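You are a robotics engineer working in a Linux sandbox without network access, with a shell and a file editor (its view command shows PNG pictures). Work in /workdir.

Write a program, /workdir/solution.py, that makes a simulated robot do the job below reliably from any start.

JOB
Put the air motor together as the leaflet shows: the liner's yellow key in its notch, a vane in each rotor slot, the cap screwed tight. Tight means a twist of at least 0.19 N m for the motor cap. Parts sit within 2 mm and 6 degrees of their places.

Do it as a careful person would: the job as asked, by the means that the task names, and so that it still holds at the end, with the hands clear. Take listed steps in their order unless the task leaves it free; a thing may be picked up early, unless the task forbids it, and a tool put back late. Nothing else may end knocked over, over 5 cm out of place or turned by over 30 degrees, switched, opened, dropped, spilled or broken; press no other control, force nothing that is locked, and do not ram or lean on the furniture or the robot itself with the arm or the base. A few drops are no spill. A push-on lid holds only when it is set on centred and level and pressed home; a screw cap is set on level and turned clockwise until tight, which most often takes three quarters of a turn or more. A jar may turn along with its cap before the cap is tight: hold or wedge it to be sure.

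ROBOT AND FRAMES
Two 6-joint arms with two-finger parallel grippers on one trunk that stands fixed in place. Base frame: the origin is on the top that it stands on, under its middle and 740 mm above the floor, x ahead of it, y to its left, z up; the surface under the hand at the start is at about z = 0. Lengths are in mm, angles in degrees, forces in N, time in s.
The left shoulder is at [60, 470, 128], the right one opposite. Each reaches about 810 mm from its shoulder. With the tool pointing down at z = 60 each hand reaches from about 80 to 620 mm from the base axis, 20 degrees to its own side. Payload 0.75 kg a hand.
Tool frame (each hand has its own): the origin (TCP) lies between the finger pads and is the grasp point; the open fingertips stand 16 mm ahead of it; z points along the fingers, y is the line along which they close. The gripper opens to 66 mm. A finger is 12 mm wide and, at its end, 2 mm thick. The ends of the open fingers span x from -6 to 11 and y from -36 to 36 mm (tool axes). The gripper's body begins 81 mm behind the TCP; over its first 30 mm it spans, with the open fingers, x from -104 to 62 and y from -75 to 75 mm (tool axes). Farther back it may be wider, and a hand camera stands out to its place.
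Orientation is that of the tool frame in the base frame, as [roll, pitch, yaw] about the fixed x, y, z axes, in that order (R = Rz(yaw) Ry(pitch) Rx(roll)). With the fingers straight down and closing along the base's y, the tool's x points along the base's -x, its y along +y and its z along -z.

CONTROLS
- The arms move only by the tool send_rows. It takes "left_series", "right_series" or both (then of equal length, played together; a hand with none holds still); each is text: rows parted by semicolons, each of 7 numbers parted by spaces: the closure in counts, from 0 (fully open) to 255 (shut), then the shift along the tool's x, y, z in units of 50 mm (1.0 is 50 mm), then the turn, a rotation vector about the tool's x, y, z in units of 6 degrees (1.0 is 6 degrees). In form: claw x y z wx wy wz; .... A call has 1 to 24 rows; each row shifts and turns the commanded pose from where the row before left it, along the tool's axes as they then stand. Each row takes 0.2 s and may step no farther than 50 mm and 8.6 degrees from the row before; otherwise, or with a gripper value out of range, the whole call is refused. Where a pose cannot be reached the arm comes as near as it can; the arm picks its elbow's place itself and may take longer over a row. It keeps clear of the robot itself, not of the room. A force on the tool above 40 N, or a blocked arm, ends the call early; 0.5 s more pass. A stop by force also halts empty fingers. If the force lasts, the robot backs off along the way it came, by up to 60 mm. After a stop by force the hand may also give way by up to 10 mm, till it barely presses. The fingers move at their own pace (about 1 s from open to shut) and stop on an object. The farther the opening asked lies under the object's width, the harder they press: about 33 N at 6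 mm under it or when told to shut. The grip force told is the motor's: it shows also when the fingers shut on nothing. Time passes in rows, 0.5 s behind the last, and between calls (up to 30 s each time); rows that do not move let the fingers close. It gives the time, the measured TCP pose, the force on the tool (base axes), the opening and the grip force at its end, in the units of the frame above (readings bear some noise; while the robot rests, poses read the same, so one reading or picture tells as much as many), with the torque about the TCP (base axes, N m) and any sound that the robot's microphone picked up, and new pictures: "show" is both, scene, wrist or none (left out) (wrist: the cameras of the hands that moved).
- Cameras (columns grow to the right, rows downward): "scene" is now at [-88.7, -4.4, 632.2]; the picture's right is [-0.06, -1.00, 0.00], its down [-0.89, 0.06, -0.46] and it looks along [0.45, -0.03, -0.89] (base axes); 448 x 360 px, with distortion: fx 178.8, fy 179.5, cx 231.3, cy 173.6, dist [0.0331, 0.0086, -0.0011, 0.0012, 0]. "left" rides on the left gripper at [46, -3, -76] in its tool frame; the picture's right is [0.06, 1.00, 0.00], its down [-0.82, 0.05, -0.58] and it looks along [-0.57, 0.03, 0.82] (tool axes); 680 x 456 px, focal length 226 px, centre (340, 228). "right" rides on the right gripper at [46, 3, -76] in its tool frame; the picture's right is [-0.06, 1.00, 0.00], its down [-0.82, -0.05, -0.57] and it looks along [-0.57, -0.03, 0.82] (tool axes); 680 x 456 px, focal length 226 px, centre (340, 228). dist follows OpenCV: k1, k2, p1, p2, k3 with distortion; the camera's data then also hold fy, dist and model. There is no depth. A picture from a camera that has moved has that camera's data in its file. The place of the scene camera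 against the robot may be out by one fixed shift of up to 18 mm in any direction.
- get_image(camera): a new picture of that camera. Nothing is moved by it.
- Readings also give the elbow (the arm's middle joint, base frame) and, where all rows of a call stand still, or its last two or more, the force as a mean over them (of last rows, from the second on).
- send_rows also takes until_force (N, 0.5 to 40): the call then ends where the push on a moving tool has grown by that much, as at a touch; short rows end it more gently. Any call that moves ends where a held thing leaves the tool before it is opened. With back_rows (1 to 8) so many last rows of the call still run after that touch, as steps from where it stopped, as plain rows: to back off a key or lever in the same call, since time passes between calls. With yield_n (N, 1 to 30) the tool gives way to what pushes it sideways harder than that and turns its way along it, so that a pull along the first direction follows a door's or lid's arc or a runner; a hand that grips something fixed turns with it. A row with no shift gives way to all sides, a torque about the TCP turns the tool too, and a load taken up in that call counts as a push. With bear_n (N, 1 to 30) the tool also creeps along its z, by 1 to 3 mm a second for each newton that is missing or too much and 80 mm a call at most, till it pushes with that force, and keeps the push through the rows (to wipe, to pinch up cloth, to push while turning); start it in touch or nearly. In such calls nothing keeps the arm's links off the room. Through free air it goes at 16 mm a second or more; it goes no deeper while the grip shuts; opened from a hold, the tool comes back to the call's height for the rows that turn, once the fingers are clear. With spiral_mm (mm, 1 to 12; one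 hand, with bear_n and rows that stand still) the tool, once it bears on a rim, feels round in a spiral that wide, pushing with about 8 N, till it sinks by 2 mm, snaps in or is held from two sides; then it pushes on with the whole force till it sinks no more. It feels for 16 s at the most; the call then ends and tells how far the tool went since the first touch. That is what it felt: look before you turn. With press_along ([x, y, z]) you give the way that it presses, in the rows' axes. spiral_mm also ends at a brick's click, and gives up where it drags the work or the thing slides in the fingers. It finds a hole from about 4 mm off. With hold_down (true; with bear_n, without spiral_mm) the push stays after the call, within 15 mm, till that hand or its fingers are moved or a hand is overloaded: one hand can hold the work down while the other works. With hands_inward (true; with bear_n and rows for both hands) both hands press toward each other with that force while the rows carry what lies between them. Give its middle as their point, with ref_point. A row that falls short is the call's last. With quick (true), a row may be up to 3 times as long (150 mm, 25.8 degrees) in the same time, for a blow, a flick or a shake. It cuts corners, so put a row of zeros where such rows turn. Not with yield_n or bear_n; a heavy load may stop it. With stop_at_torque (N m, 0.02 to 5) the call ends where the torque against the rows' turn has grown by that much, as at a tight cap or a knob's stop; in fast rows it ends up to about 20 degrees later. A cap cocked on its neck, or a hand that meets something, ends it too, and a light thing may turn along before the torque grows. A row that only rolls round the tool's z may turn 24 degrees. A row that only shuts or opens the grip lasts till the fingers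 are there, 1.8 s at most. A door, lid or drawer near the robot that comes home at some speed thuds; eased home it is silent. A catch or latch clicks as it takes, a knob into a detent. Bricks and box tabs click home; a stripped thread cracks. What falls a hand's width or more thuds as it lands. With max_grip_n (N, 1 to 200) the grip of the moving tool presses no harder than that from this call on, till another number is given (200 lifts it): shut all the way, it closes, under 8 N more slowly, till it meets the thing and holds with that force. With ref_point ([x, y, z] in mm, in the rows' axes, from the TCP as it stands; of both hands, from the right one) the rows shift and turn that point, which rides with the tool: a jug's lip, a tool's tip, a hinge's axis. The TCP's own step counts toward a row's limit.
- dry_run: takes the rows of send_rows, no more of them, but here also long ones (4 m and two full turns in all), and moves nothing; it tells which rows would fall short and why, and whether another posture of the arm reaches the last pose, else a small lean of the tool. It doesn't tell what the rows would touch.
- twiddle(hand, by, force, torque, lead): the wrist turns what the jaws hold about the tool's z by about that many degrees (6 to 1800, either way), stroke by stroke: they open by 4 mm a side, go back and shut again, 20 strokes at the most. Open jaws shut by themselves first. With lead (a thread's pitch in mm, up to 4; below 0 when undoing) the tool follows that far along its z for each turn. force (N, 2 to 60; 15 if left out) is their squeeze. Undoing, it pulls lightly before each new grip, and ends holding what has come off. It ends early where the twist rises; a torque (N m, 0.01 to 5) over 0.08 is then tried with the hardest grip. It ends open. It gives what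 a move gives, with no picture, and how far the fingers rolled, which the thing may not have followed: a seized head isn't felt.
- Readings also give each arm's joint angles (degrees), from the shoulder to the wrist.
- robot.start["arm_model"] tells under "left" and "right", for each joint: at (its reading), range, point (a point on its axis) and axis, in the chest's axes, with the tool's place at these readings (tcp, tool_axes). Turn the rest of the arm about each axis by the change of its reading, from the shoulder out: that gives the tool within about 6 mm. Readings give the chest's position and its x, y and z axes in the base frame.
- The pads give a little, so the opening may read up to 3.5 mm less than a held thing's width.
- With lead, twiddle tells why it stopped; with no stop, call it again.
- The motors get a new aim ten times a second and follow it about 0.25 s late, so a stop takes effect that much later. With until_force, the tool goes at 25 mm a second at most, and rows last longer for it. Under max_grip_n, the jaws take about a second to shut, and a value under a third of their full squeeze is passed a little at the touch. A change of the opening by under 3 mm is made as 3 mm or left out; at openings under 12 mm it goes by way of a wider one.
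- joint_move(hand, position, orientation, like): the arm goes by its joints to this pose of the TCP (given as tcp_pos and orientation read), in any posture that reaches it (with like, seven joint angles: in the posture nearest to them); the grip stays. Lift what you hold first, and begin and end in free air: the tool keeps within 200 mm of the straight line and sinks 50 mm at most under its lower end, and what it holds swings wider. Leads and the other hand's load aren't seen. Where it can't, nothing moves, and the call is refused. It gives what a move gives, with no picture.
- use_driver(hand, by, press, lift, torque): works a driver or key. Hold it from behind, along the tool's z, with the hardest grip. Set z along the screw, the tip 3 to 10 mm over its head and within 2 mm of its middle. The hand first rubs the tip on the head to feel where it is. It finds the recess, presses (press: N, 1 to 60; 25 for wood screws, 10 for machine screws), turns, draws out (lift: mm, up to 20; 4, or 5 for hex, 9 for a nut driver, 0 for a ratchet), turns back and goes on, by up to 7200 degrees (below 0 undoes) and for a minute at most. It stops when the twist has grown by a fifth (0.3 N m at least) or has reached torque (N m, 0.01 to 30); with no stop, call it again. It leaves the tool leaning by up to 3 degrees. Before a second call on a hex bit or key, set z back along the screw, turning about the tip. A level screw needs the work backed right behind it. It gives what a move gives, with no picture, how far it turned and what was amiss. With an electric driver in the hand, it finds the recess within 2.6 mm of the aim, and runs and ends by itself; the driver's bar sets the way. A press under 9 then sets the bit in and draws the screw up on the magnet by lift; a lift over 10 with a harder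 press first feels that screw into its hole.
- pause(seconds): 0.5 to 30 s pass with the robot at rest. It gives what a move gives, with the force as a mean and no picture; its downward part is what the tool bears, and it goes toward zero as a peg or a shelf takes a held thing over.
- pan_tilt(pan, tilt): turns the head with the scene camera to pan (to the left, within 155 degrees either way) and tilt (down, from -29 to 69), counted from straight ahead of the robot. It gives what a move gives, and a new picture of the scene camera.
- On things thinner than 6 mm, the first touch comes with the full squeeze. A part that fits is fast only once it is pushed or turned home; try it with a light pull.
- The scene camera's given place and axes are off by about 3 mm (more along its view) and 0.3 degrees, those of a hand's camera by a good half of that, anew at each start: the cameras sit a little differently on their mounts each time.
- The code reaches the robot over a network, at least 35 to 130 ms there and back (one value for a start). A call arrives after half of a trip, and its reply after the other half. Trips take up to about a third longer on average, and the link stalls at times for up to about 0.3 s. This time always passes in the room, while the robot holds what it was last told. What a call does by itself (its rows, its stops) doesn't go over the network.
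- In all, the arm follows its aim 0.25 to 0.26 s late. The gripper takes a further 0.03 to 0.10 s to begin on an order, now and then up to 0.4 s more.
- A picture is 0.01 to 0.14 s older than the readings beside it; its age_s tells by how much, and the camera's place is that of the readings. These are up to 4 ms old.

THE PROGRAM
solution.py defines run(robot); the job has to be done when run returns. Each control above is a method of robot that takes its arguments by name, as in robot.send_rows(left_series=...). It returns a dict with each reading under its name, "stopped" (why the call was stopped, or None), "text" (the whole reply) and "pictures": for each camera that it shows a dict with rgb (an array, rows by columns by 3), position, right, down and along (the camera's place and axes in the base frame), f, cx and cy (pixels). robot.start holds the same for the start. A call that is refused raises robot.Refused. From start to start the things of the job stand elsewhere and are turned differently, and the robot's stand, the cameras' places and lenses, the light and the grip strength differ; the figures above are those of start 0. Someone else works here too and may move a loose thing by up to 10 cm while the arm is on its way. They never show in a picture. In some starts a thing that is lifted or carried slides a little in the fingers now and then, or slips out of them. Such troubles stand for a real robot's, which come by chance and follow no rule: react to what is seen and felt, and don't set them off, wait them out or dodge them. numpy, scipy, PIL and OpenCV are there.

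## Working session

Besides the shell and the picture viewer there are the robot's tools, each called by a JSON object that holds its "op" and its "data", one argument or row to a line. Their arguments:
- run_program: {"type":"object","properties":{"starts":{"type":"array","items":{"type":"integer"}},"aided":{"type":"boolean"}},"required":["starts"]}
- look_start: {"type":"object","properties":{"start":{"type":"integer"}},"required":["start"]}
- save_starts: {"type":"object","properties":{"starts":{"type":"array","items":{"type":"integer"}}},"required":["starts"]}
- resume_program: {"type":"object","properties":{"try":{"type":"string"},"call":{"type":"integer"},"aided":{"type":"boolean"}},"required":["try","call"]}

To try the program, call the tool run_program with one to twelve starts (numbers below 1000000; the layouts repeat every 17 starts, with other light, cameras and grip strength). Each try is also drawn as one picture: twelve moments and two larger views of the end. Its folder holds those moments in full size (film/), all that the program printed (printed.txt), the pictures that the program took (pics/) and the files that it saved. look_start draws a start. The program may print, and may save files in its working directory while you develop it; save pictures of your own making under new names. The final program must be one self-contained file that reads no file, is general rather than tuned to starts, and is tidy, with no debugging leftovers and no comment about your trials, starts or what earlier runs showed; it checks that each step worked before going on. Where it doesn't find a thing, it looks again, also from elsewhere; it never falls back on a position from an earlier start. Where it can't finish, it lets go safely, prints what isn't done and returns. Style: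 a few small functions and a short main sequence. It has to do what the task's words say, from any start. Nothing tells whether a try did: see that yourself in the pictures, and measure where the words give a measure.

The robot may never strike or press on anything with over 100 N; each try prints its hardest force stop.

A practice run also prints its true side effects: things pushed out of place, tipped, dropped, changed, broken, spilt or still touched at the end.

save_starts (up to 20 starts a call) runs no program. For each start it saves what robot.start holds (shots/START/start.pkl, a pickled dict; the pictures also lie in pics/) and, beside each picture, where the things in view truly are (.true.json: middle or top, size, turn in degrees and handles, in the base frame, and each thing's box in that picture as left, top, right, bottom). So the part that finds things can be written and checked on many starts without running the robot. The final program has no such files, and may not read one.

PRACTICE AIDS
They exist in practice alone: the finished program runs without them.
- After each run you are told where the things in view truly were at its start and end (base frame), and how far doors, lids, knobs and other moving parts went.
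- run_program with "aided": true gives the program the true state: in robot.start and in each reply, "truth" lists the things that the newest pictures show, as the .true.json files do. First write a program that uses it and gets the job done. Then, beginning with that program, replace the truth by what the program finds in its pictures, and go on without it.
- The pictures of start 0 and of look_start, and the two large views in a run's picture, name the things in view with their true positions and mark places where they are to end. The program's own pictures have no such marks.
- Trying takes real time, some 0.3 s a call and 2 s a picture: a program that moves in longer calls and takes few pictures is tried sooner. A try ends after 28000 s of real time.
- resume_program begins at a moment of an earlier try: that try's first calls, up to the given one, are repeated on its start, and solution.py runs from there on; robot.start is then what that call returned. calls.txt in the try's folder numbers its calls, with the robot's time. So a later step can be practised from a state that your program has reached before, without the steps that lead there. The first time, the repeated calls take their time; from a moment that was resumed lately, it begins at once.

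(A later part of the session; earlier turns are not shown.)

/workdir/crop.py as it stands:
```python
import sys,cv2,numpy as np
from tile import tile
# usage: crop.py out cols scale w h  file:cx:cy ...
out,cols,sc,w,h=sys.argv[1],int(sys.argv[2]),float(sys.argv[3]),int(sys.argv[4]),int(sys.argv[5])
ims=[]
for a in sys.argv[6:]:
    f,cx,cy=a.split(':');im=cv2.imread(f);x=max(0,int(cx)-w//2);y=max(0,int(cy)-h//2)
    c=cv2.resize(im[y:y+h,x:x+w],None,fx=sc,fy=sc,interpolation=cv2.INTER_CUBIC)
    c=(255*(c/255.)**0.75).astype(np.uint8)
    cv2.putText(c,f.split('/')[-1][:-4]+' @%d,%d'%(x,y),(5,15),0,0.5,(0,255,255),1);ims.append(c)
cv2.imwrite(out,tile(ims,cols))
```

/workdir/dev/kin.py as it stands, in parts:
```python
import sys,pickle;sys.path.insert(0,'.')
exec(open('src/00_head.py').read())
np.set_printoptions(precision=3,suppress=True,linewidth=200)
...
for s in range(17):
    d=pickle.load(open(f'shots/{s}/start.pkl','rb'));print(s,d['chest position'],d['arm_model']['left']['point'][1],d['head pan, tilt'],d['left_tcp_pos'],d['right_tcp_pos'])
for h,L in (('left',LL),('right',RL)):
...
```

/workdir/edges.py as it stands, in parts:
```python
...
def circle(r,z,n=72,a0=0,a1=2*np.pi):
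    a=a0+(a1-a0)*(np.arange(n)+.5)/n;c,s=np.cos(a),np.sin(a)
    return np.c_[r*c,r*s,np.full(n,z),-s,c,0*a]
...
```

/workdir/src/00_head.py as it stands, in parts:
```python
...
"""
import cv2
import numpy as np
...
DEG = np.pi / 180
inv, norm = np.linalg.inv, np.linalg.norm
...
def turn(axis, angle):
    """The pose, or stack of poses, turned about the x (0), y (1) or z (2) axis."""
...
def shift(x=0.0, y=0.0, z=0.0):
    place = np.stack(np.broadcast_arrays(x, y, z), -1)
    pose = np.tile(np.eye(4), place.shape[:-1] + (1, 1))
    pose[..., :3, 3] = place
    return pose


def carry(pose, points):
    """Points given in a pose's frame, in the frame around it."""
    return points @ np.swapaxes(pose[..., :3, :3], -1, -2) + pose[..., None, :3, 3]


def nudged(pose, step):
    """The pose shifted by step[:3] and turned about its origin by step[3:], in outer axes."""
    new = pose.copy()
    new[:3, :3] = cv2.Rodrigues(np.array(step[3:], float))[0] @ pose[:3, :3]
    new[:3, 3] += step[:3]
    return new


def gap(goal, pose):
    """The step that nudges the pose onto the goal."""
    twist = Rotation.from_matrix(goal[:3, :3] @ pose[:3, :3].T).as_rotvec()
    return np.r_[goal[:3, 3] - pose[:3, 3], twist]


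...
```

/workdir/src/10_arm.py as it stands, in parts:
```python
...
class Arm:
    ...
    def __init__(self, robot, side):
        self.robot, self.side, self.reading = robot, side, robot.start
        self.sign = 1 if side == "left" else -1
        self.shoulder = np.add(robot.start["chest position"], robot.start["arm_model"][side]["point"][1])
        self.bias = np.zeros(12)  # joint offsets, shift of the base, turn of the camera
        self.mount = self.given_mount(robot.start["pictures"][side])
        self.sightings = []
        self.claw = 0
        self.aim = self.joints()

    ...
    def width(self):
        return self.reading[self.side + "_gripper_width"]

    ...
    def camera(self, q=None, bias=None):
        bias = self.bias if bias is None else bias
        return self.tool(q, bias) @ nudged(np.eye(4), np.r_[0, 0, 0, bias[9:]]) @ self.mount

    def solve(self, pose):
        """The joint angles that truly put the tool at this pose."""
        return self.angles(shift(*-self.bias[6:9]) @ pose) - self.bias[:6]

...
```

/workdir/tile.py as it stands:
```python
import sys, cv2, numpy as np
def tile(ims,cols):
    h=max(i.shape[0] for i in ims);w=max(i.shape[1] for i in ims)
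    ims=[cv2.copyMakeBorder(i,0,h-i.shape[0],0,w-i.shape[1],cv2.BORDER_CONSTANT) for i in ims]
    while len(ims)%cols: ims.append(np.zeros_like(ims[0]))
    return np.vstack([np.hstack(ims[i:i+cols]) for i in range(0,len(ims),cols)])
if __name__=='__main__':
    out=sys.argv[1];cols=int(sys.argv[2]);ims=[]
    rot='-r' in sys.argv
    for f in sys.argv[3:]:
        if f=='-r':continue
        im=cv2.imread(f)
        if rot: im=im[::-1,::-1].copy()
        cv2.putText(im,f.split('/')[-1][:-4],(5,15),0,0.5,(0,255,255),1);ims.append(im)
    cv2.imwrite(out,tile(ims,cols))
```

```bash
cd /workdir; cat > src/20_see.py <<'E'
# ------------------------------------------------------------------ seeing

GREY, TINT = 0, 1  # a picture's channels: brightness, and blue minus red; the table is 1 and 0
Shape = namedtuple("Shape", "name edges tubes boxes")


class View:
    """A picture, white-balanced and free of distortion, with the pose of its camera."""

    def __init__(self, picture, pose, white):
        self.pose, self.eye = pose, pose[:3, 3]
        self.focus = np.array([picture["f"], picture.get("fy", picture["f"])])
        self.centre = np.array([picture["cx"], picture["cy"]]) - 0.5
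        rgb = picture["rgb"].astype(np.float32) / np.float32(white)
        if "dist" in picture:
            lens = np.vstack([np.column_stack([np.diag(self.focus), self.centre]), [0, 0, 1]])
            rgb = cv2.undistort(rgb, lens, np.array(picture["dist"], float))
        self.image = cv2.GaussianBlur(np.dstack([rgb.mean(2), rgb[..., 2] - rgb[..., 0]]), (0, 0), 0.6)
        self.free = np.pad(np.ones(np.subtract(rgb.shape[:2], 8), np.uint8), 4)

    def project(self, points):
        seen = (points - self.eye) @ self.pose[:3, :3]
        return seen[..., :2] / np.maximum(seen[..., 2:], 1) * self.focus + self.centre

    def cover(self, outline, margin):
        """Leaves out the part of the picture inside this outline in space."""
        corners = np.int32(np.clip(self.project(outline), -5000, 5000))
        cv2.fillPoly(self.free, [corners], 0)
        cv2.polylines(self.free, [corners], True, 0, 2 * margin + 1)

    def pixels(self, spots):
        """Rows and columns of the pixels at these spots, kept inside the picture."""
        whole = np.clip(np.rint(spots), 0, np.array(self.free.shape[::-1]) - 1).astype(int)
        return whole[..., 1], whole[..., 0]

    def normals(self, points, tangents):
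        """Where edge points show, and the direction across the edge there."""
        spots = self.project(points)
        along = self.project(points + 0.1 * tangents) - spots
        along /= norm(along, axis=-1, keepdims=True) + 1e-9
        return spots, np.stack([-along[..., 1], along[..., 0]], -1)

    def seek(self, spots, normals, kinds, reach):
        """How far along each normal the picture's edge lies, and how strong it is."""
        steps = np.arange(-reach - 1, reach + 1.01, 0.5)
        line = spots[:, None] + steps[:, None] * normals[:, None]
        beside = normals[:, None, ::-1] * [1, -1]
        profile = sum(cv2.remap(self.image, np.float32(line + k * beside), None, cv2.INTER_CUBIC) for k in (-1, 0, 1))
        each = np.arange(len(spots))
        profile = profile[each, :, kinds[:, 0].astype(int)] / 3
        slope, steps = profile[:, 2:] - profile[:, :-2], steps[2:-2]
        slope = np.where(kinds[:, 1:] == 0, np.abs(slope), slope * kinds[:, 1:])
        before, at, after = slope[:, :-2], slope[:, 1:-1], slope[:, 2:]
        peaks = np.maximum(at, 0) * (at >= before) * (at >= after)
        best = each, np.argmax(peaks * np.exp(-0.5 * (steps / reach) ** 2), 1)
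        fine = 0.25 * (before - after)[best] / np.minimum((before - 2 * at + after)[best], -1e-6)
        return steps[best[1]] + np.clip(fine, -0.5, 0.5), peaks[best]

    def slopes(self, blur):
        """The direction of the picture's slope where it has an edge, fading to zero where it has none."""
        image = cv2.GaussianBlur(self.image, (0, 0), blur)
        slope = np.stack([cv2.Sobel(image, -1, 1, 0), cv2.Sobel(image, -1, 0, 1)], -1) * blur / 8
        return slope / np.sqrt((slope ** 2).sum(-1, keepdims=True) + 0.03 ** 2) * self.free[..., None, None]


def edge(points, tangents, kind):
    """Rows of point, tangent and kind. The kind is a channel and the sign of its step on crossing
    the edge to the right of the tangent, as seen by the camera; 0 stands for either sign."""
    return np.column_stack([points, np.broadcast_to(tangents, points.shape), np.tile(kind, (len(points), 1))])


def line(a, b, kind, count=12):
    a, b = np.array(a, float), np.array(b, float)
    return edge(np.linspace(a, b, count + 2)[1:-1], (b - a) / norm(b - a), kind)


def outline(corners, kind, count=12):
    return np.vstack([line(a, b, kind, count) for a, b in zip(corners, np.roll(corners, -1, 0))])


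def rectangle(x, y, z, kind, count=16):
    return outline([(x, y, z), (-x, y, z), (-x, -y, z), (x, -y, z)], kind, count)


def ring(eye, radius, z, kind, half=0, x=0.0):
    """A circle, or its half near to (1) or far from (-1) the eye. Its kind counts outward."""
    angle = np.linspace(0, 2 * np.pi, int(16 + 2 * radius), endpoint=False)
    out = np.column_stack([np.cos(angle), np.sin(angle), 0 * angle])
    points = out * radius + [x, 0, z]
    rows = edge(points, np.cross([0, 0, np.sign(eye[2] - z)], out), kind)
    return rows[half * ((eye - points) * out).sum(1) >= 0]


def flanks(eye, radius, bottom, top, kind):
    """The two sides of a cylinder's silhouette. Their kind counts outward."""
    spread = np.arccos(min(1, radius / np.hypot(*eye[:2])))
    (x, y), (u, v) = [radius * np.array([np.cos(a), np.sin(a)]) for a in np.arctan2(eye[1], eye[0]) + [spread, -spread]]
    count = int(spread * (top - bottom) / 3)
    return np.vstack([line((x, y, bottom), (x, y, top), kind, count), line((u, v, top), (u, v, bottom), kind, count)])


def inside(shape, points, margin):
    """Which points, given in the shape's frame, lie in it or within the margin of it."""
    x, y, z = np.moveaxis(points, -1, 0)
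    hit = np.zeros(x.shape, bool)
    for bore, radius, bottom, top in shape.tubes:
        distance = np.hypot(x, y)
        hit |= (distance > bore - margin) & (distance < radius + margin) & (z > bottom - margin) & (z < top + margin)
    for length, width, bottom, top in shape.boxes:
        hit |= (np.abs(x) < length + margin) & (np.abs(y) < width + margin) & (z > bottom - margin) & (z < top + margin)
    return hit


def visible_edges(shape, pose, view, others):
    """The shape's edges, in its frame, that neither it nor the other things hide."""
    rows = shape.edges(carry(inv(pose), view.eye[None])[0])
    points = carry(pose, rows[:, :3])
    rays = view.eye - points
    rays = points[:, None] + (rays / norm(rays, axis=1, keepdims=True))[:, None] * np.arange(1.5, 110, 1.5)[:, None]
    hidden = inside(shape, carry(inv(pose), rays), -0.3)
    for other, place in others:
        hidden[:, 1:] |= inside(other, carry(inv(place), rays[:, 1:]), 0.3)
    return rows[~hidden.any(1)]


def search(shape, guesses, shifts, view, blur, others=()):
    """How well the shape's edges show at each guess (rows) under each shift (columns), up to 1."""
    slopes, scores = view.slopes(blur), []
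    for guess in guesses:
        rows = visible_edges(shape, guess, view, others)
        points = carry(guess, rows[:, :3])
        normals = view.normals(points, rows[:, 3:6] @ guess[:3, :3].T)[1]
        at = view.pixels(view.project(points + shifts[:, None]))
        slope = slopes[(*at, rows[:, 6].astype(int))]
        across = (slope * normals).sum(-1)
        match = np.where(rows[:, 7] == 0, 2 * across ** 2 - (slope ** 2).sum(-1), across * rows[:, 7])
        scores.append(match.sum(1) / (0.7 * view.free[at].sum(1) + 0.3 * len(rows) + 1))
    return np.array(scores)


def fit(shape, pose, views, doubt, others=(), reaches=(4, 3, 2, 1.5, 1.5), expected=None):
    """Draws a pose onto the edges in the pictures. The rows of doubt are the steps by which the
    expected pose may be off. Gives the pose, the share of its edges found, and how firmly."""
    expected = pose if expected is None else expected
    prior = inv(doubt.T @ doubt + np.diag([1e-3] * 3 + [1e-7] * 3))
    for reach in reaches:
        firmness, pull, found = np.zeros((6, 6)), prior @ gap(expected, pose), [[False] * 3]
        for view in views:
            rows = visible_edges(shape, pose, view, others)
            rows = rows[view.free[view.pixels(view.project(carry(pose, rows[:, :3])))] > 0]
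            if not len(rows):
                continue
            spots, normals = view.normals(carry(pose, rows[:, :3]), rows[:, 3:6] @ pose[:3, :3].T)
            offset, strength = view.seek(spots, normals, rows[:, 6:], reach)
            moved = [view.project(carry(nudged(pose, step), rows[:, :3])) - spots for step in np.eye(6) * 1e-4]
            slope = (np.array(moved) * normals).sum(-1) / 1e-4
            weight = strength ** 2 / (strength ** 2 + 0.04 ** 2) / (1 + (3 * offset / reach) ** 2)
            firmness += (slope * weight) @ slope.T
            pull += slope @ (weight * offset)
            found.append((strength > 0.025) & (np.abs(offset) < 0.9))
        pose = nudged(pose, np.linalg.solve(firmness + prior, pull))
    return pose, np.concatenate(found).mean(), firmness


E
sed -i 's/^import cv2$/from collections import namedtuple\n\nimport cv2/' src/00_head.py
cat > dev/util.py <<'E'
import sys,pickle,json,glob,time
sys.path.insert(0,'/workdir')
from tile import tile
def load(*files):
    g=sys._getframe(1).f_globals
    for f in files: exec(compile(open('/workdir/'+f).read(),f,'exec'),g)
    g['np'].set_printoptions(precision=2,suppress=True,linewidth=220)
class Fake:
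    def __init__(s,start): s.start=start
def draw(view,items,box=None,scale=3,rgb=None,label='',G=None):
    import numpy as np,cv2
    g=G or sys._getframe(1).f_globals
    pts=[]
    for shape,pose,others in items:
        rows=g['visible_edges'](shape,pose,view,others);P=g['carry'](pose,rows[:,:3]);sp,n=view.normals(P,rows[:,3:6]@pose[:3,:3].T)
        ok=view.free[view.pixels(sp)]>0
        if ok.any():
            o,st=view.seek(sp[ok],n[ok],rows[ok,6:],1.5);pts.append(np.c_[sp[ok],(st>.025)&(np.abs(o)<.9)])
    pts=np.vstack(pts) if pts else np.zeros((0,3))
    if rgb is None: rgb=view.rgb
    if box is None or len(box)==2:
        w,h=box or (200,150);c=(pts[:,:2].min(0)+pts[:,:2].max(0))/2 if len(pts) else np.array([340,150])
        box=(int(np.clip(c[0]-w/2,0,rgb.shape[1]-w)),int(np.clip(c[1]-h/2,0,rgb.shape[0]-h)),w,h)
    x,y,w,h=box
    im=cv2.resize((255*(rgb[y:y+h,x:x+w,::-1]/255.)**.8).astype(np.uint8),None,fx=scale,fy=scale,interpolation=cv2.INTER_CUBIC)
    for u,v,k in pts: cv2.circle(im,tuple(np.int32(((np.array([u-x,v-y])+.5)*scale-.5)*8)),8,(0,255,0) if k else (0,0,255),-1,16,3)
    cv2.putText(im,label,(4,14),0,.5,(0,255,255),1);return im
E
cat > dev/fing.py <<'E'
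from util import *
load('src/00_head.py','src/10_arm.py','src/20_see.py')
def nominal(h): return shift(46.5,-2.8 if h=='left' else 2.8,-77.2 if h=='left' else -76.)@turn(2,(90+(-3.43 if h=='left' else 3.43))*DEG)@turn(0,-35.12*DEG)
D=[]
for s in range(17):
    d=pickle.load(open(f'shots/{s}/start.pkl','rb'))
    for h in ('left','right'): D.append((len(D),h,d['pictures'][h],66.1))
for r in pickle.load(open('runs/009_start3/log.pkl','rb'))[:6]:
    for h in ('left','right'): D.append((6+(h=='right'),h,r['pictures'][h],r[h+'_gripper_width']))
V=[(i,View(p,nominal(h),np.median(p['rgb'][:100].reshape(-1,3),0)),w,h) for i,h,p,w in D]
def edges(x,w):
    xa,xb,yi,yo,sxb,syb,sxa,sya=x
    out=[]
    for s in (1,-1):
        A=np.array([xa,s*(w/2+yi),16]);B=np.array([xb,s*(w/2+yi),16]);A2=A+[0,s*yo,0]
        for a,b in ((B+np.array([sxb,s*syb,-1])*45,B),(B,A),(A2,A2+np.array([sxa,s*sya,-1])*24)):
            out.append(line(*((a,b) if s<0 else (b,a)),(GREY,1)))
    return np.vstack(out)
x=np.r_[7.7,-1.6,0,.5,-.3,.06,.3,.3,np.zeros(34*3)]
sig=np.r_[[3.]*8,np.ones(102)*1.];mu=x.copy()
for reach in (8,8,6,4,3,2,2,2):
    H=np.diag(sig**-2);g=-(x-mu)/sig**2;R=[]
    for i,v,w,h in V:
        E=edges(x[:8],w);sp,n=v.normals(E[:,:3]+x[8+3*i:][:3],E[:,3:6]);o,st=v.seek(sp,n,E[:,6:],reach)
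        Jm=np.zeros((len(E),len(x)))
        for c in list(range(8))+list(range(8+3*i,11+3*i)):
            y=x.copy();y[c]+=1e-4;Jm[:,c]=((v.project(edges(y[:8],w)[:,:3]+y[8+3*i:][:3])-sp)*n).sum(1)/1e-4
        wt=st**2/(st**2+.1**2)/(1+(3*o/reach)**2)*4;H+=Jm.T@(Jm*wt[:,None]);g+=Jm.T@(wt*o);R.append(o)
    x+=np.linalg.solve(H,g)
R=np.array(R);np.set_printoptions(precision=3);print(x[:8]);np.set_printoptions(precision=2);print(np.median(R[:34],0).reshape(6,-1));print(np.median(np.abs(R),1));t=x[8:].reshape(17,2,3);print(t.reshape(17,6),t.mean(0),t.std(0))
E
python3 dev/fing.py
```

```text
[ 8.584 -1.316  0.084  1.835 -0.363  0.101  0.199  0.445]
[[ 0.01  0.    0.01 -0.02  0.02 -0.02  0.01 -0.   -0.01  0.05  0.02 -0.06]
 [-0.02  0.03  0.02  0.    0.02  0.01  0.05  0.    0.04  0.06  0.03  0.05]
 [ 0.05  0.05  0.06  0.05  0.06  0.05  0.05  0.05  0.05  0.05  0.   -0.02]
 [ 0.04  0.02  0.04  0.07  0.03  0.05  0.04  0.01  0.03  0.03  0.02  0.01]
 [-0.02  0.02  0.   -0.02 -0.01  0.01 -0.01 -0.04 -0.03 -0.02 -0.04 -0.04]
 [-0.05 -0.04  0.06 -0.    0.01 -0.05 -0.01  0.01 -0.01 -0.04 -0.03 -0.02]]
[0.11 0.24 0.06 0.06 0.21 0.12 0.1  0.2  0.1  0.11 0.11 0.08 0.07 0.36 0.15 0.07 0.13 0.07 0.1  0.04 0.11 0.12 0.09 0.06 0.07 0.1  0.1  0.09 0.2  0.12 0.15 0.07 0.06 0.09 0.12 0.15 0.14 0.24 0.11 0.13 0.1  0.09 0.14
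 0.07 0.1  0.12]
[[ 1.97 -0.49 -2.02 -1.21  2.25  0.7 ]
 [-0.88  0.72  0.48 -0.69 -0.75  0.68]
 [ 0.14  0.37 -0.51  0.97 -1.24 -0.64]
 [-0.3   0.17 -1.12  0.34 -0.15 -0.39]
 [ 0.69  0.01 -1.18  0.18  0.89 -1.58]
 [ 0.7   0.08  0.02 -1.88 -0.86  2.82]
 [ 0.54  0.29 -3.34  1.43  0.11  1.29]
 [ 0.57  0.87 -1.04 -0.56  0.56  1.05]
 [-1.07 -0.28 -3.7   0.63  0.43  0.35]
 [-1.96  0.29 -0.57  0.69 -0.62  1.12]
 [ 1.15 -0.21 -2.75 -0.76 -1.01  3.31]
 [-0.89  0.39 -1.06  1.17 -0.68  1.21]
 [-1.4   2.32  0.85 -1.92  0.84  3.22]
 [ 0.98  0.9  -4.27 -0.58  0.09  1.67]
 [ 1.57  1.14 -1.81  1.51  0.87  0.75]
 [-1.7   0.66 -0.22  0.85 -0.55 -2.86]
 [ 1.93 -0.11 -1.67 -2.05  1.62  1.65]] [[ 0.12  0.42 -1.41]
 [-0.11  0.11  0.84]] [[1.22 0.65 1.41]
 [1.16 0.95 1.55]]
```

```bash
cd /workdir; cat > src/30_shapes.py <<'E'
# ------------------------------------------------------------------ the things

BLUE, WARM, DARK, EITHER = (TINT, -1), (TINT, 1), (GREY, 1), (GREY, 0)  # what lies inside an edge
NOT_BLUE = WARM
FLOOR, RIM, ROTOR_TOP, LINER_TOP = 62.3, 74.8, 95.8, 96.3  # heights in the housing


def housing_edges(eye):
    blue = np.vstack([ring(eye, 28.8, 32, BLUE), flanks(eye, 28.8, 32, 63, BLUE), ring(eye, 28.8, 63, BLUE, -1),
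                      ring(eye, 26, RIM, BLUE, -1), ring(eye, 23.55, RIM, NOT_BLUE, 1),
                      ring(eye, 22.7, FLOOR, NOT_BLUE, -1), ring(eye, 4.95, FLOOR, BLUE)])
    at_notch = (blue[:, 0] < -15) & (np.abs(blue[:, 1]) < 7) & (blue[:, 2] > 60)
    return np.vstack([rectangle(45, 75, 8, EITHER), rectangle(37.6, 41.7, 32, EITHER), blue[~at_notch]])


def rotor_edges(eye):
    slot = np.vstack([line((7, -2.8, 43.5), (17, -2.8, 43.5), EITHER, 5), line((17, 2.8, 43.5), (7, 2.8, 43.5), EITHER, 5)])
    body = np.vstack([ring(eye, 17, 43.5, EITHER), ring(eye, 17, 10, EITHER)])
    body = body[np.abs(body[:, :2]).min(1) > 3]
    return np.vstack([body, flanks(eye, 17, 10, 43.5, EITHER), ring(eye, 4, 53, EITHER),
                      *(turned(slot, k * np.pi / 2) for k in range(4))])


def turned(rows, angle):
    spin = turn(2, angle)[:3, :3].T
    return np.column_stack([rows[:, :3] @ spin, rows[:, 3:6] @ spin, rows[:, 6:]])


def liner_edges(eye):
    return np.vstack([ring(eye, 22.75, 34, DARK, -1), ring(eye, 19, 34, EITHER, x=1.5), ring(eye, 22.75, 0, DARK, 1),
                      flanks(eye, 22.75, 0, 34, DARK)])


def plate_edges(eye):
    return np.vstack([ring(eye, 22.7, 10, WARM, -1), ring(eye, 22.7, 0, WARM, 1), flanks(eye, 22.7, 0, 10, WARM),
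                      ring(eye, 11, 10, BLUE)])


def cap_edges(eye):
    return np.vstack([ring(eye, 29.3, 43, BLUE, -1), ring(eye, 29.3, 0, BLUE, 1), flanks(eye, 29.3, 0, 43, BLUE),
                      ring(eye, 7.8, 43, EITHER)])


def finger_edges(width):
    rows = []
    for side in (1, -1):
        far, near = np.array([-1.3, side * width / 2, 16]), np.array([8.6, side * width / 2, 16])
        for a, b in ((far + [-16.3, side * 4.5, -45], far), (far, near),
                     (near + [0, side * 1.9, 0], near + [4.8, side * 12.6, -24])):
            rows.append(line(*(a, b)[::-side], DARK))
    return np.vstack(rows)


def finger_outline(width, side):
    corners = [(8.6, 0, 16), (-1.3, 0, 16), (-24, 5, -50), (-20, 4, -75), (10, 300, -75), (18, 300, -35), (14, 12, -12)]
    return (np.array(corners) + [0, width / 2, 0]) * [1, side, 1]


HOUSING = Shape("housing", housing_edges, [(-1, 28.8, 0, FLOOR), (23.55, 26, FLOOR, RIM)], [(45, 75, 0, 8), (37.6, 41.7, 0, 32)])
ROTOR = Shape("rotor", rotor_edges, [(-1, 17, 10, 43.5), (-1, 4, 0, 53)], [])
LINER = Shape("liner", liner_edges, [(20.5, 22.75, 0, 34)], [])
PLATE = Shape("end plate", plate_edges, [(5, 22.7, 0, 10)], [])
CAP = Shape("cap", cap_edges, [(7.8, 29.3, 0, 43)], [])


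E
python3 - <<'E'
import pickle,numpy as np
np.set_printoptions(precision=2,suppress=True,linewidth=200)
print(dict(zip('hx hy yaw px py pz bx by bz rb zs ro ri zt zf rh rf z0'.split(),pickle.load(open('/workdir/hdim.pkl','rb'))[:18].round(2).tolist())))
E
cd /workdir; P=runs/006_start3/pics; python3 crop.py view/a.png 4 4 125 110 $P/066_left.png:340:90 $P/070_left.png:340:120 $P/073_left.png:340:120 $P/077_left.png:335:125 $P/143_right.png:340:125 $P/147_right.png:340:125 $P/151_right.png:340:125 $P/154_right.png:340:100 $P/158_right.png:340:125 $P/166_right.png:340:100 $P/085_left.png:280:85 $P/088_left.png:340:120
```

```text
{'hx': 295.22, 'hy': 1.63, 'yaw': 0.9, 'px': 44.93, 'py': 75.1, 'pz': 8.03, 'bx': 37.63, 'by': 41.66, 'bz': 31.83, 'rb': 28.78, 'zs': 63.13, 'ro': 26.03, 'ri': 23.58, 'zt': 74.63, 'zf': 62.15, 'rh': 4.93, 'rf': 22.73, 'z0': -0.23}
```

View /workdir/view/a.png

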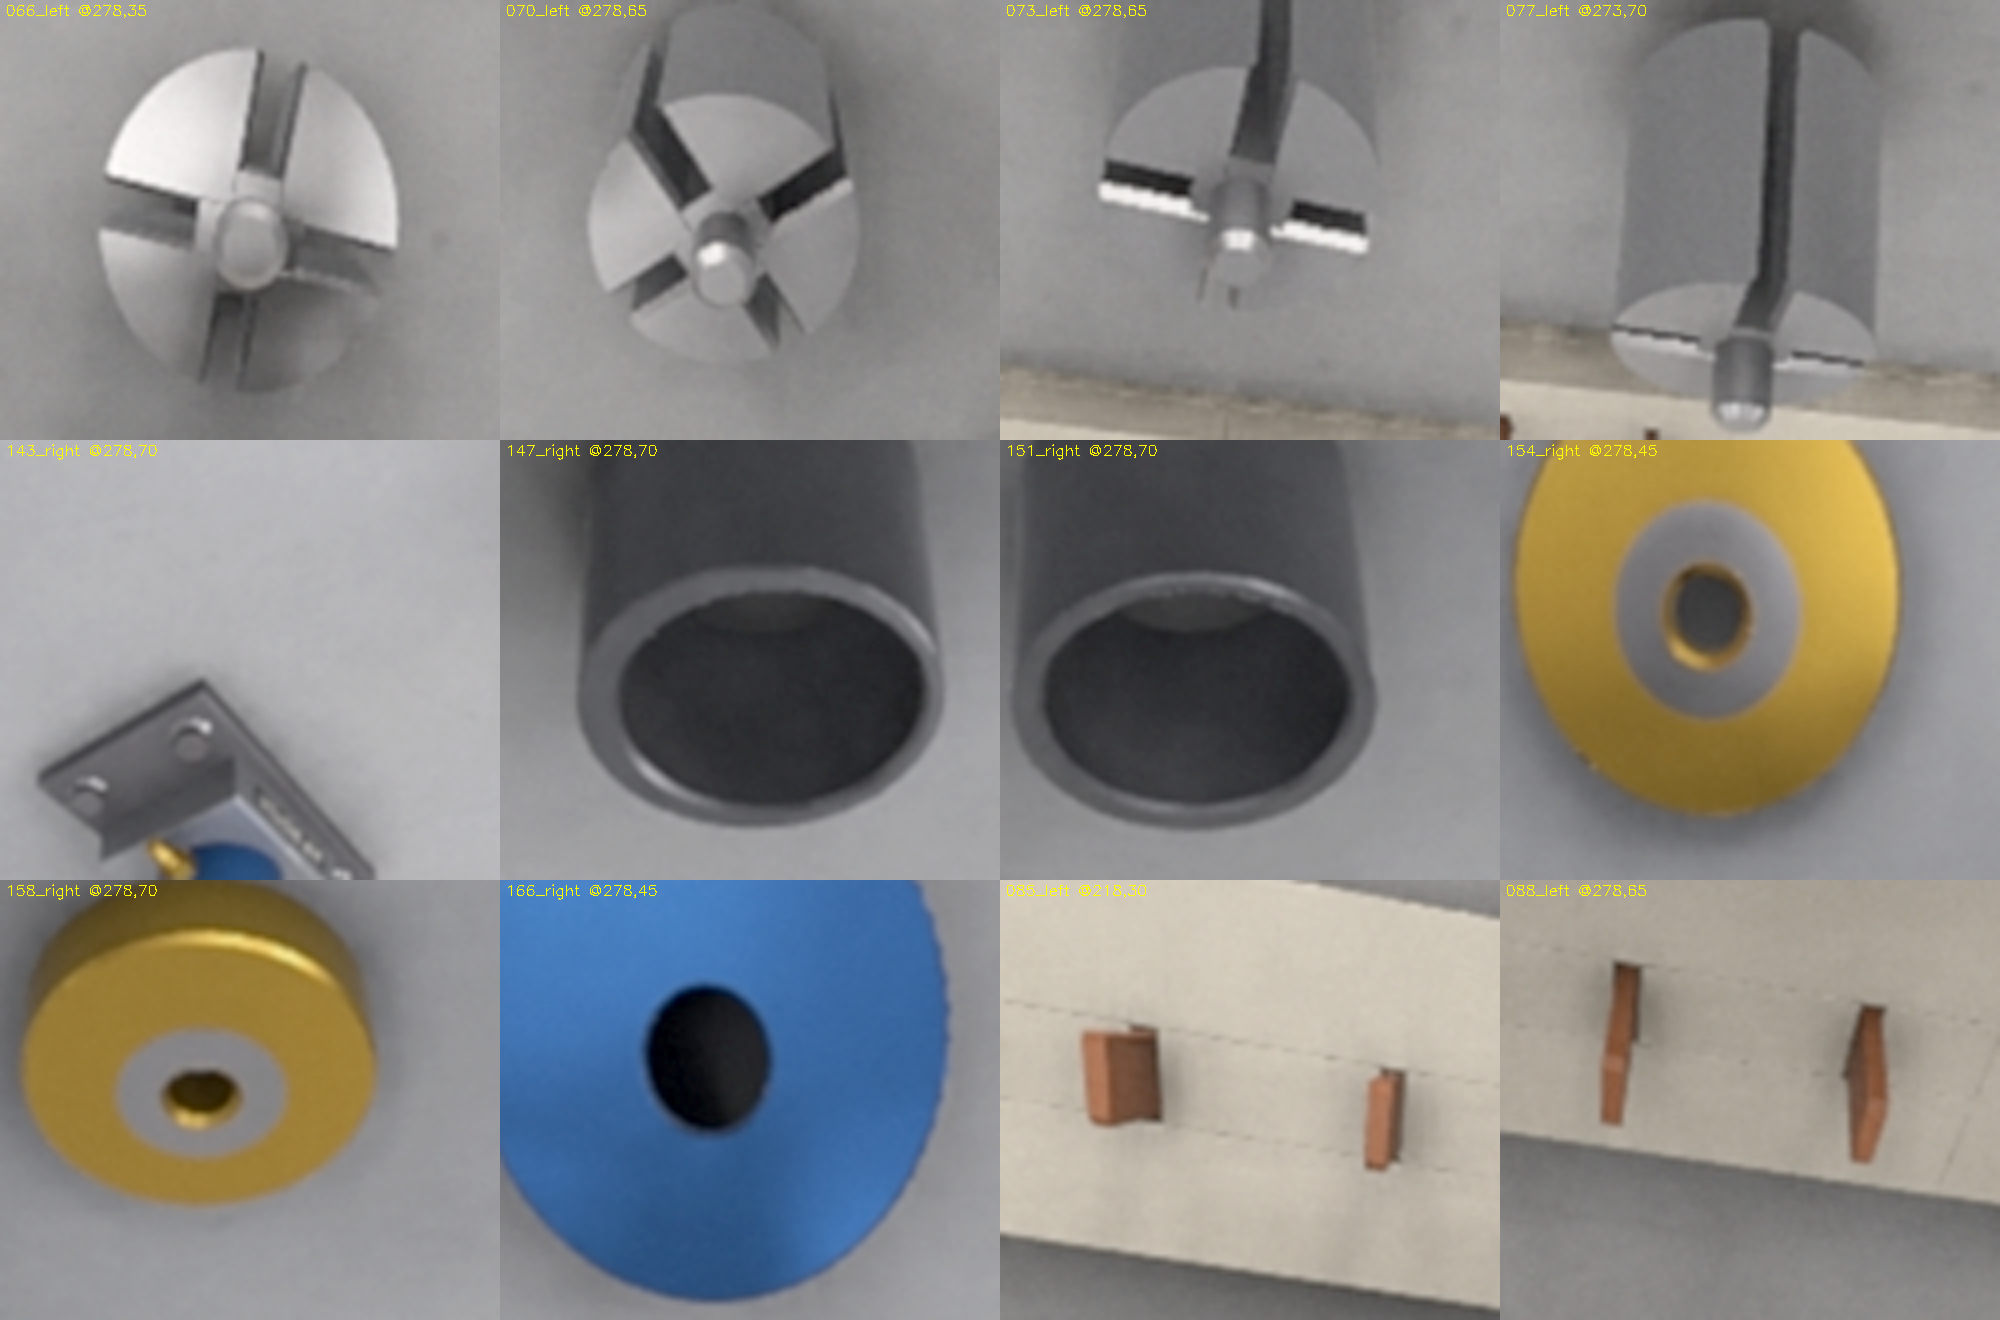

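```bash
cd /workdir; ls; ls src dev runs view | head -120; wc -l src/*.py dev/*.py
```

```text
ba.py
ba2.py
ba_in.pkl
ba_out.pkl
crop.py
dev
edges.py
em.py
hdim.pkl
hdim.py
he.py
hs.py
lib0.py
lib1.py
mont.py
pd2.py
pdim.py
pics
plot.py
runs
shots
solution.py
src
start0
sysid.py
tile.py
tri.py
view
dev:
fing.py
kin.py
t1.py
util.py

runs:
002_start1
003_start0
004_start0
005_start3
006_start3
007_start3
008_start3
009_start3
010_start3
011_start3
012_start3
013_start3

src:
00_head.py
10_arm.py
20_see.py
30_shapes.py

view:
a.png
b.png
c.png
left.png
m0.png
m1.png
right.png
   75 src/00_head.py
  141 src/10_arm.py
  164 src/20_see.py
   65 src/30_shapes.py
   30 dev/fing.py
   16 dev/kin.py
   26 dev/t1.py
   27 dev/util.py
  544 total
```

```bash
cd /workdir; cat src/00_head.py src/10_arm.py
```

```text
"""Puts the air motor together: rotor, liner, four vanes, end plate, cap.

Lengths are in mm and angles in radians. Poses are 4 x 4 matrices in the work frame: the base
frame, tied to the bolted housing, against which each arm and its camera are calibrated first.
"""
from collections import namedtuple

import cv2
import numpy as np
from scipy.optimize import least_squares, nnls
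from scipy.spatial.transform import Rotation

DEG = np.pi / 180
inv, norm = np.linalg.inv, np.linalg.norm


class Trouble(Exception):
    """A step did not work out."""


# ------------------------------------------------------------------ poses

def turn(axis, angle):
    """The pose, or stack of poses, turned about the x (0), y (1) or z (2) axis."""
    angle = np.asarray(angle, float)
    pose = np.tile(np.eye(4), angle.shape + (1, 1))
    i, j = (axis + 1) % 3, (axis + 2) % 3
    pose[..., i, i] = pose[..., j, j] = np.cos(angle)
    pose[..., j, i], pose[..., i, j] = np.sin(angle), -np.sin(angle)
    return pose


def shift(x=0.0, y=0.0, z=0.0):
    place = np.stack(np.broadcast_arrays(x, y, z), -1)
    pose = np.tile(np.eye(4), place.shape[:-1] + (1, 1))
    pose[..., :3, 3] = place
    return pose


def carry(pose, points):
    """Points given in a pose's frame, in the frame around it."""
    return points @ np.swapaxes(pose[..., :3, :3], -1, -2) + pose[..., None, :3, 3]


def nudged(pose, step):
    """The pose shifted by step[:3] and turned about its origin by step[3:], in outer axes."""
    new = pose.copy()
    new[:3, :3] = cv2.Rodrigues(np.array(step[3:], float))[0] @ pose[:3, :3]
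    new[:3, 3] += step[:3]
    return new


def gap(goal, pose):
    """The step that nudges the pose onto the goal."""
    twist = Rotation.from_matrix(goal[:3, :3] @ pose[:3, :3].T).as_rotvec()
    return np.r_[goal[:3, 3] - pose[:3, 3], twist]


def wrapped(angle, period=2 * np.pi):
    return (angle + period / 2) % period - period / 2


def heading(pose):
    return np.arctan2(pose[..., 1, 0], pose[..., 0, 0])


def tilt(pose):
    return np.arccos(np.clip(pose[..., 2, 2], -1, 1))


def downward(yaw, lean=0.0):
    """Fingers down, the camera behind them as seen along yaw, the fingers leaning forward."""
    return turn(2, yaw) @ turn(1, np.pi - np.asarray(lean))


# ------------------------------------------------------------------ arms

ELBOW, FOREARM, HAND = (59.55, 0.0, 300.0), 300.0, 199.8
LOWEST = np.array([-150, -95, 22, -110, 14, -168]) * DEG
HIGHEST = np.array([150, 66, 165, 110, 122, 168]) * DEG
RUN_UP = np.array([0.7, 3.0, 2.4, 1.2, 1.6, 1.0]) * DEG  # more than each joint's play
OPEN = 66.1


class Arm:
    """One arm: its kinematics, its calibration and its moves."""

    def __init__(self, robot, side):
        self.robot, self.side, self.reading = robot, side, robot.start
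        self.sign = 1 if side == "left" else -1
        self.shoulder = np.add(robot.start["chest position"], robot.start["arm_model"][side]["point"][1])
        self.bias = np.zeros(12)  # joint offsets, shift of the base, turn of the camera
        self.mount = self.given_mount(robot.start["pictures"][side])
        self.sightings = []
        self.claw = 0
        self.aim = self.joints()

    def given_mount(self, picture):
        return inv(self.read_pose()) @ camera_pose(picture)

    def links(self, q):
        """The poses of elbow, wrist and tool for one set of joint angles or a stack of them."""
        q = np.moveaxis(q, -1, 0)
        elbow = shift(*self.shoulder) @ turn(2, q[0]) @ turn(1, q[1]) @ shift(*ELBOW) @ turn(1, q[2])
        wrist = elbow @ shift(z=FOREARM) @ turn(2, q[3]) @ turn(1, q[4])
        return elbow, wrist, wrist @ turn(2, q[5]) @ shift(z=HAND)

    def angles(self, pose):
        """The joint angles that read as this pose; NaN out of reach."""
        x, y, z = np.moveaxis(pose[..., :3, 3] - HAND * pose[..., :3, 2] - self.shoulder, -1, 0)
        upper, bend = norm(ELBOW), np.arctan2(ELBOW[0], ELBOW[2])
        with np.errstate(invalid="ignore"):
            fold = np.arccos((x * x + y * y + z * z - upper ** 2 - FOREARM ** 2) / (2 * upper * FOREARM))
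        rise = np.arctan2(np.hypot(x, y), z) - np.arctan2(FOREARM * np.sin(fold), upper + FOREARM * np.cos(fold))
        swing = np.arctan2(y, x)
        rest = turn(1, -rise - fold) @ turn(2, -swing) @ pose
        return np.stack([swing, rise - bend, fold + bend, np.arctan2(rest[..., 1, 2], rest[..., 0, 2]),
                         tilt(rest), np.arctan2(rest[..., 2, 1], -rest[..., 2, 0])], -1)

    def read_pose(self):
        pose = shift(*self.reading[self.side + "_tcp_pos"])
        pose[:3, :3] = Rotation.from_euler("xyz", self.reading[self.side + "_orientation"], True).as_matrix()
        return pose

    def joints(self):
        return self.angles(self.read_pose())

    def width(self):
        return self.reading[self.side + "_gripper_width"]

    def tool(self, q=None, bias=None):
        """Where the tool truly is."""
        q = self.joints() if q is None else q
        bias = self.bias if bias is None else bias
        return shift(*bias[6:9]) @ self.links(q + bias[:6])[2]

    def camera(self, q=None, bias=None):
        bias = self.bias if bias is None else bias
        return self.tool(q, bias) @ nudged(np.eye(4), np.r_[0, 0, 0, bias[9:]]) @ self.mount

    def solve(self, pose):
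        """The joint angles that truly put the tool at this pose."""
        return self.angles(shift(*-self.bias[6:9]) @ pose) - self.bias[:6]

    def swing(self, q):
        """Goes to these joint angles, all joints together."""
        pose = self.links(q)[2]
        like = np.insert(q * [-self.sign, 1, 1, -self.sign, 1, -self.sign], 2, 0) / DEG
        self.reading = self.robot.joint_move(
            hand=self.side, position=pose[:3, 3].tolist(), like=like.tolist(),
            orientation=Rotation.from_matrix(pose[:3, :3]).as_euler("xyz", True).tolist())
        self.aim = q
        self.check_stop()

    def play(self, aims, **options):
        """Sends one row for each set of joint angles."""
        poses = self.links(np.array([self.aim, *aims]))[2]
        steps = [gap(step, np.eye(4)) for step in inv(poses[:-1]) @ poses[1:]]
        rows = [" ".join(f"{v:.5f}" for v in (self.claw, *step[:3] / 50, *step[3:] / (6 * DEG))) for step in steps]
        self.reading = self.robot.send_rows(**{self.side + "_series": ";".join(rows)}, **options)
        self.aim = aims[-1]
        self.check_stop()

    def check_stop(self):
        if self.reading["stopped"]:
            self.aim = self.joints()
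            raise Trouble(f"the {self.side} arm was stopped: {self.reading['stopped']}")

    def grip(self, width):
        self.claw = round(255 * np.clip(1 - width / OPEN, 0, 1))
        self.play([self.aim])

    def slide(self, move, pace=10.0):
        """Moves the tool's aim by this vector, in rows of this length."""
        rows = int(np.clip(np.ceil(norm(move) / pace), 1, 24))
        way = np.outer(np.arange(1, rows + 1) / rows, move)
        aims = self.solve(shift(*way.T) @ self.tool()) + self.aim - self.joints()
        if not np.isfinite(aims).all():
            raise Trouble(f"the {self.side} arm can't reach that far")
        self.play(aims)

    def jacobian(self, q, point):
        pose = self.tool(q) @ point
        return np.column_stack([gap(self.tool(q + d) @ point, pose) for d in np.eye(6) * 1e-4]) / 1e-4

    def run_up(self, goal, height):
        """Joint angles over the goal from which every joint reaches it by turning one way."""
        end = self.solve(goal)
        way = end - self.solve(shift(z=height) @ goal)
        sideways = self.jacobian(end, np.eye(4))[:2]
        sense = np.where(way < 0, -1, 1)
        sense[0] = -sense[3] * np.sign(sideways[:, 0] @ sideways[:, 3])
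        return end - sense * np.maximum(np.abs(way), RUN_UP), sense

    def close_in(self, goal, sense, point=np.eye(4), within=0.4):
        """Eases a point of the tool onto its goal. No joint turns back, so their play stays out."""
        weight = np.array([1, 1, 0.5, 40, 40, 40])
        for _ in range(14):
            error = gap(goal @ point, self.tool() @ point)
            trace('close', error, self)
            if norm(error[:2]) < within and error[2] > -1.0 and norm(error[3:]) < 1.2 * DEG:
                return True
            jacobian = self.jacobian(self.joints(), point) * sense * weight[:, None]
            wanted = error * weight * (0.6 if norm(error[:3]) > 2 else 0.8)
            step = nnls(np.vstack([jacobian, 20 * np.eye(6)]), np.r_[wanted, np.zeros(6)])[0]
            self.play([self.aim + sense * step])
        return False


def camera_pose(picture):
    pose = shift(*picture["position"])
    axes = np.column_stack([picture["right"], picture["down"], picture["along"]])
    pose[:3, :3] = Rotation.from_matrix(axes).as_matrix()
    return pose
```

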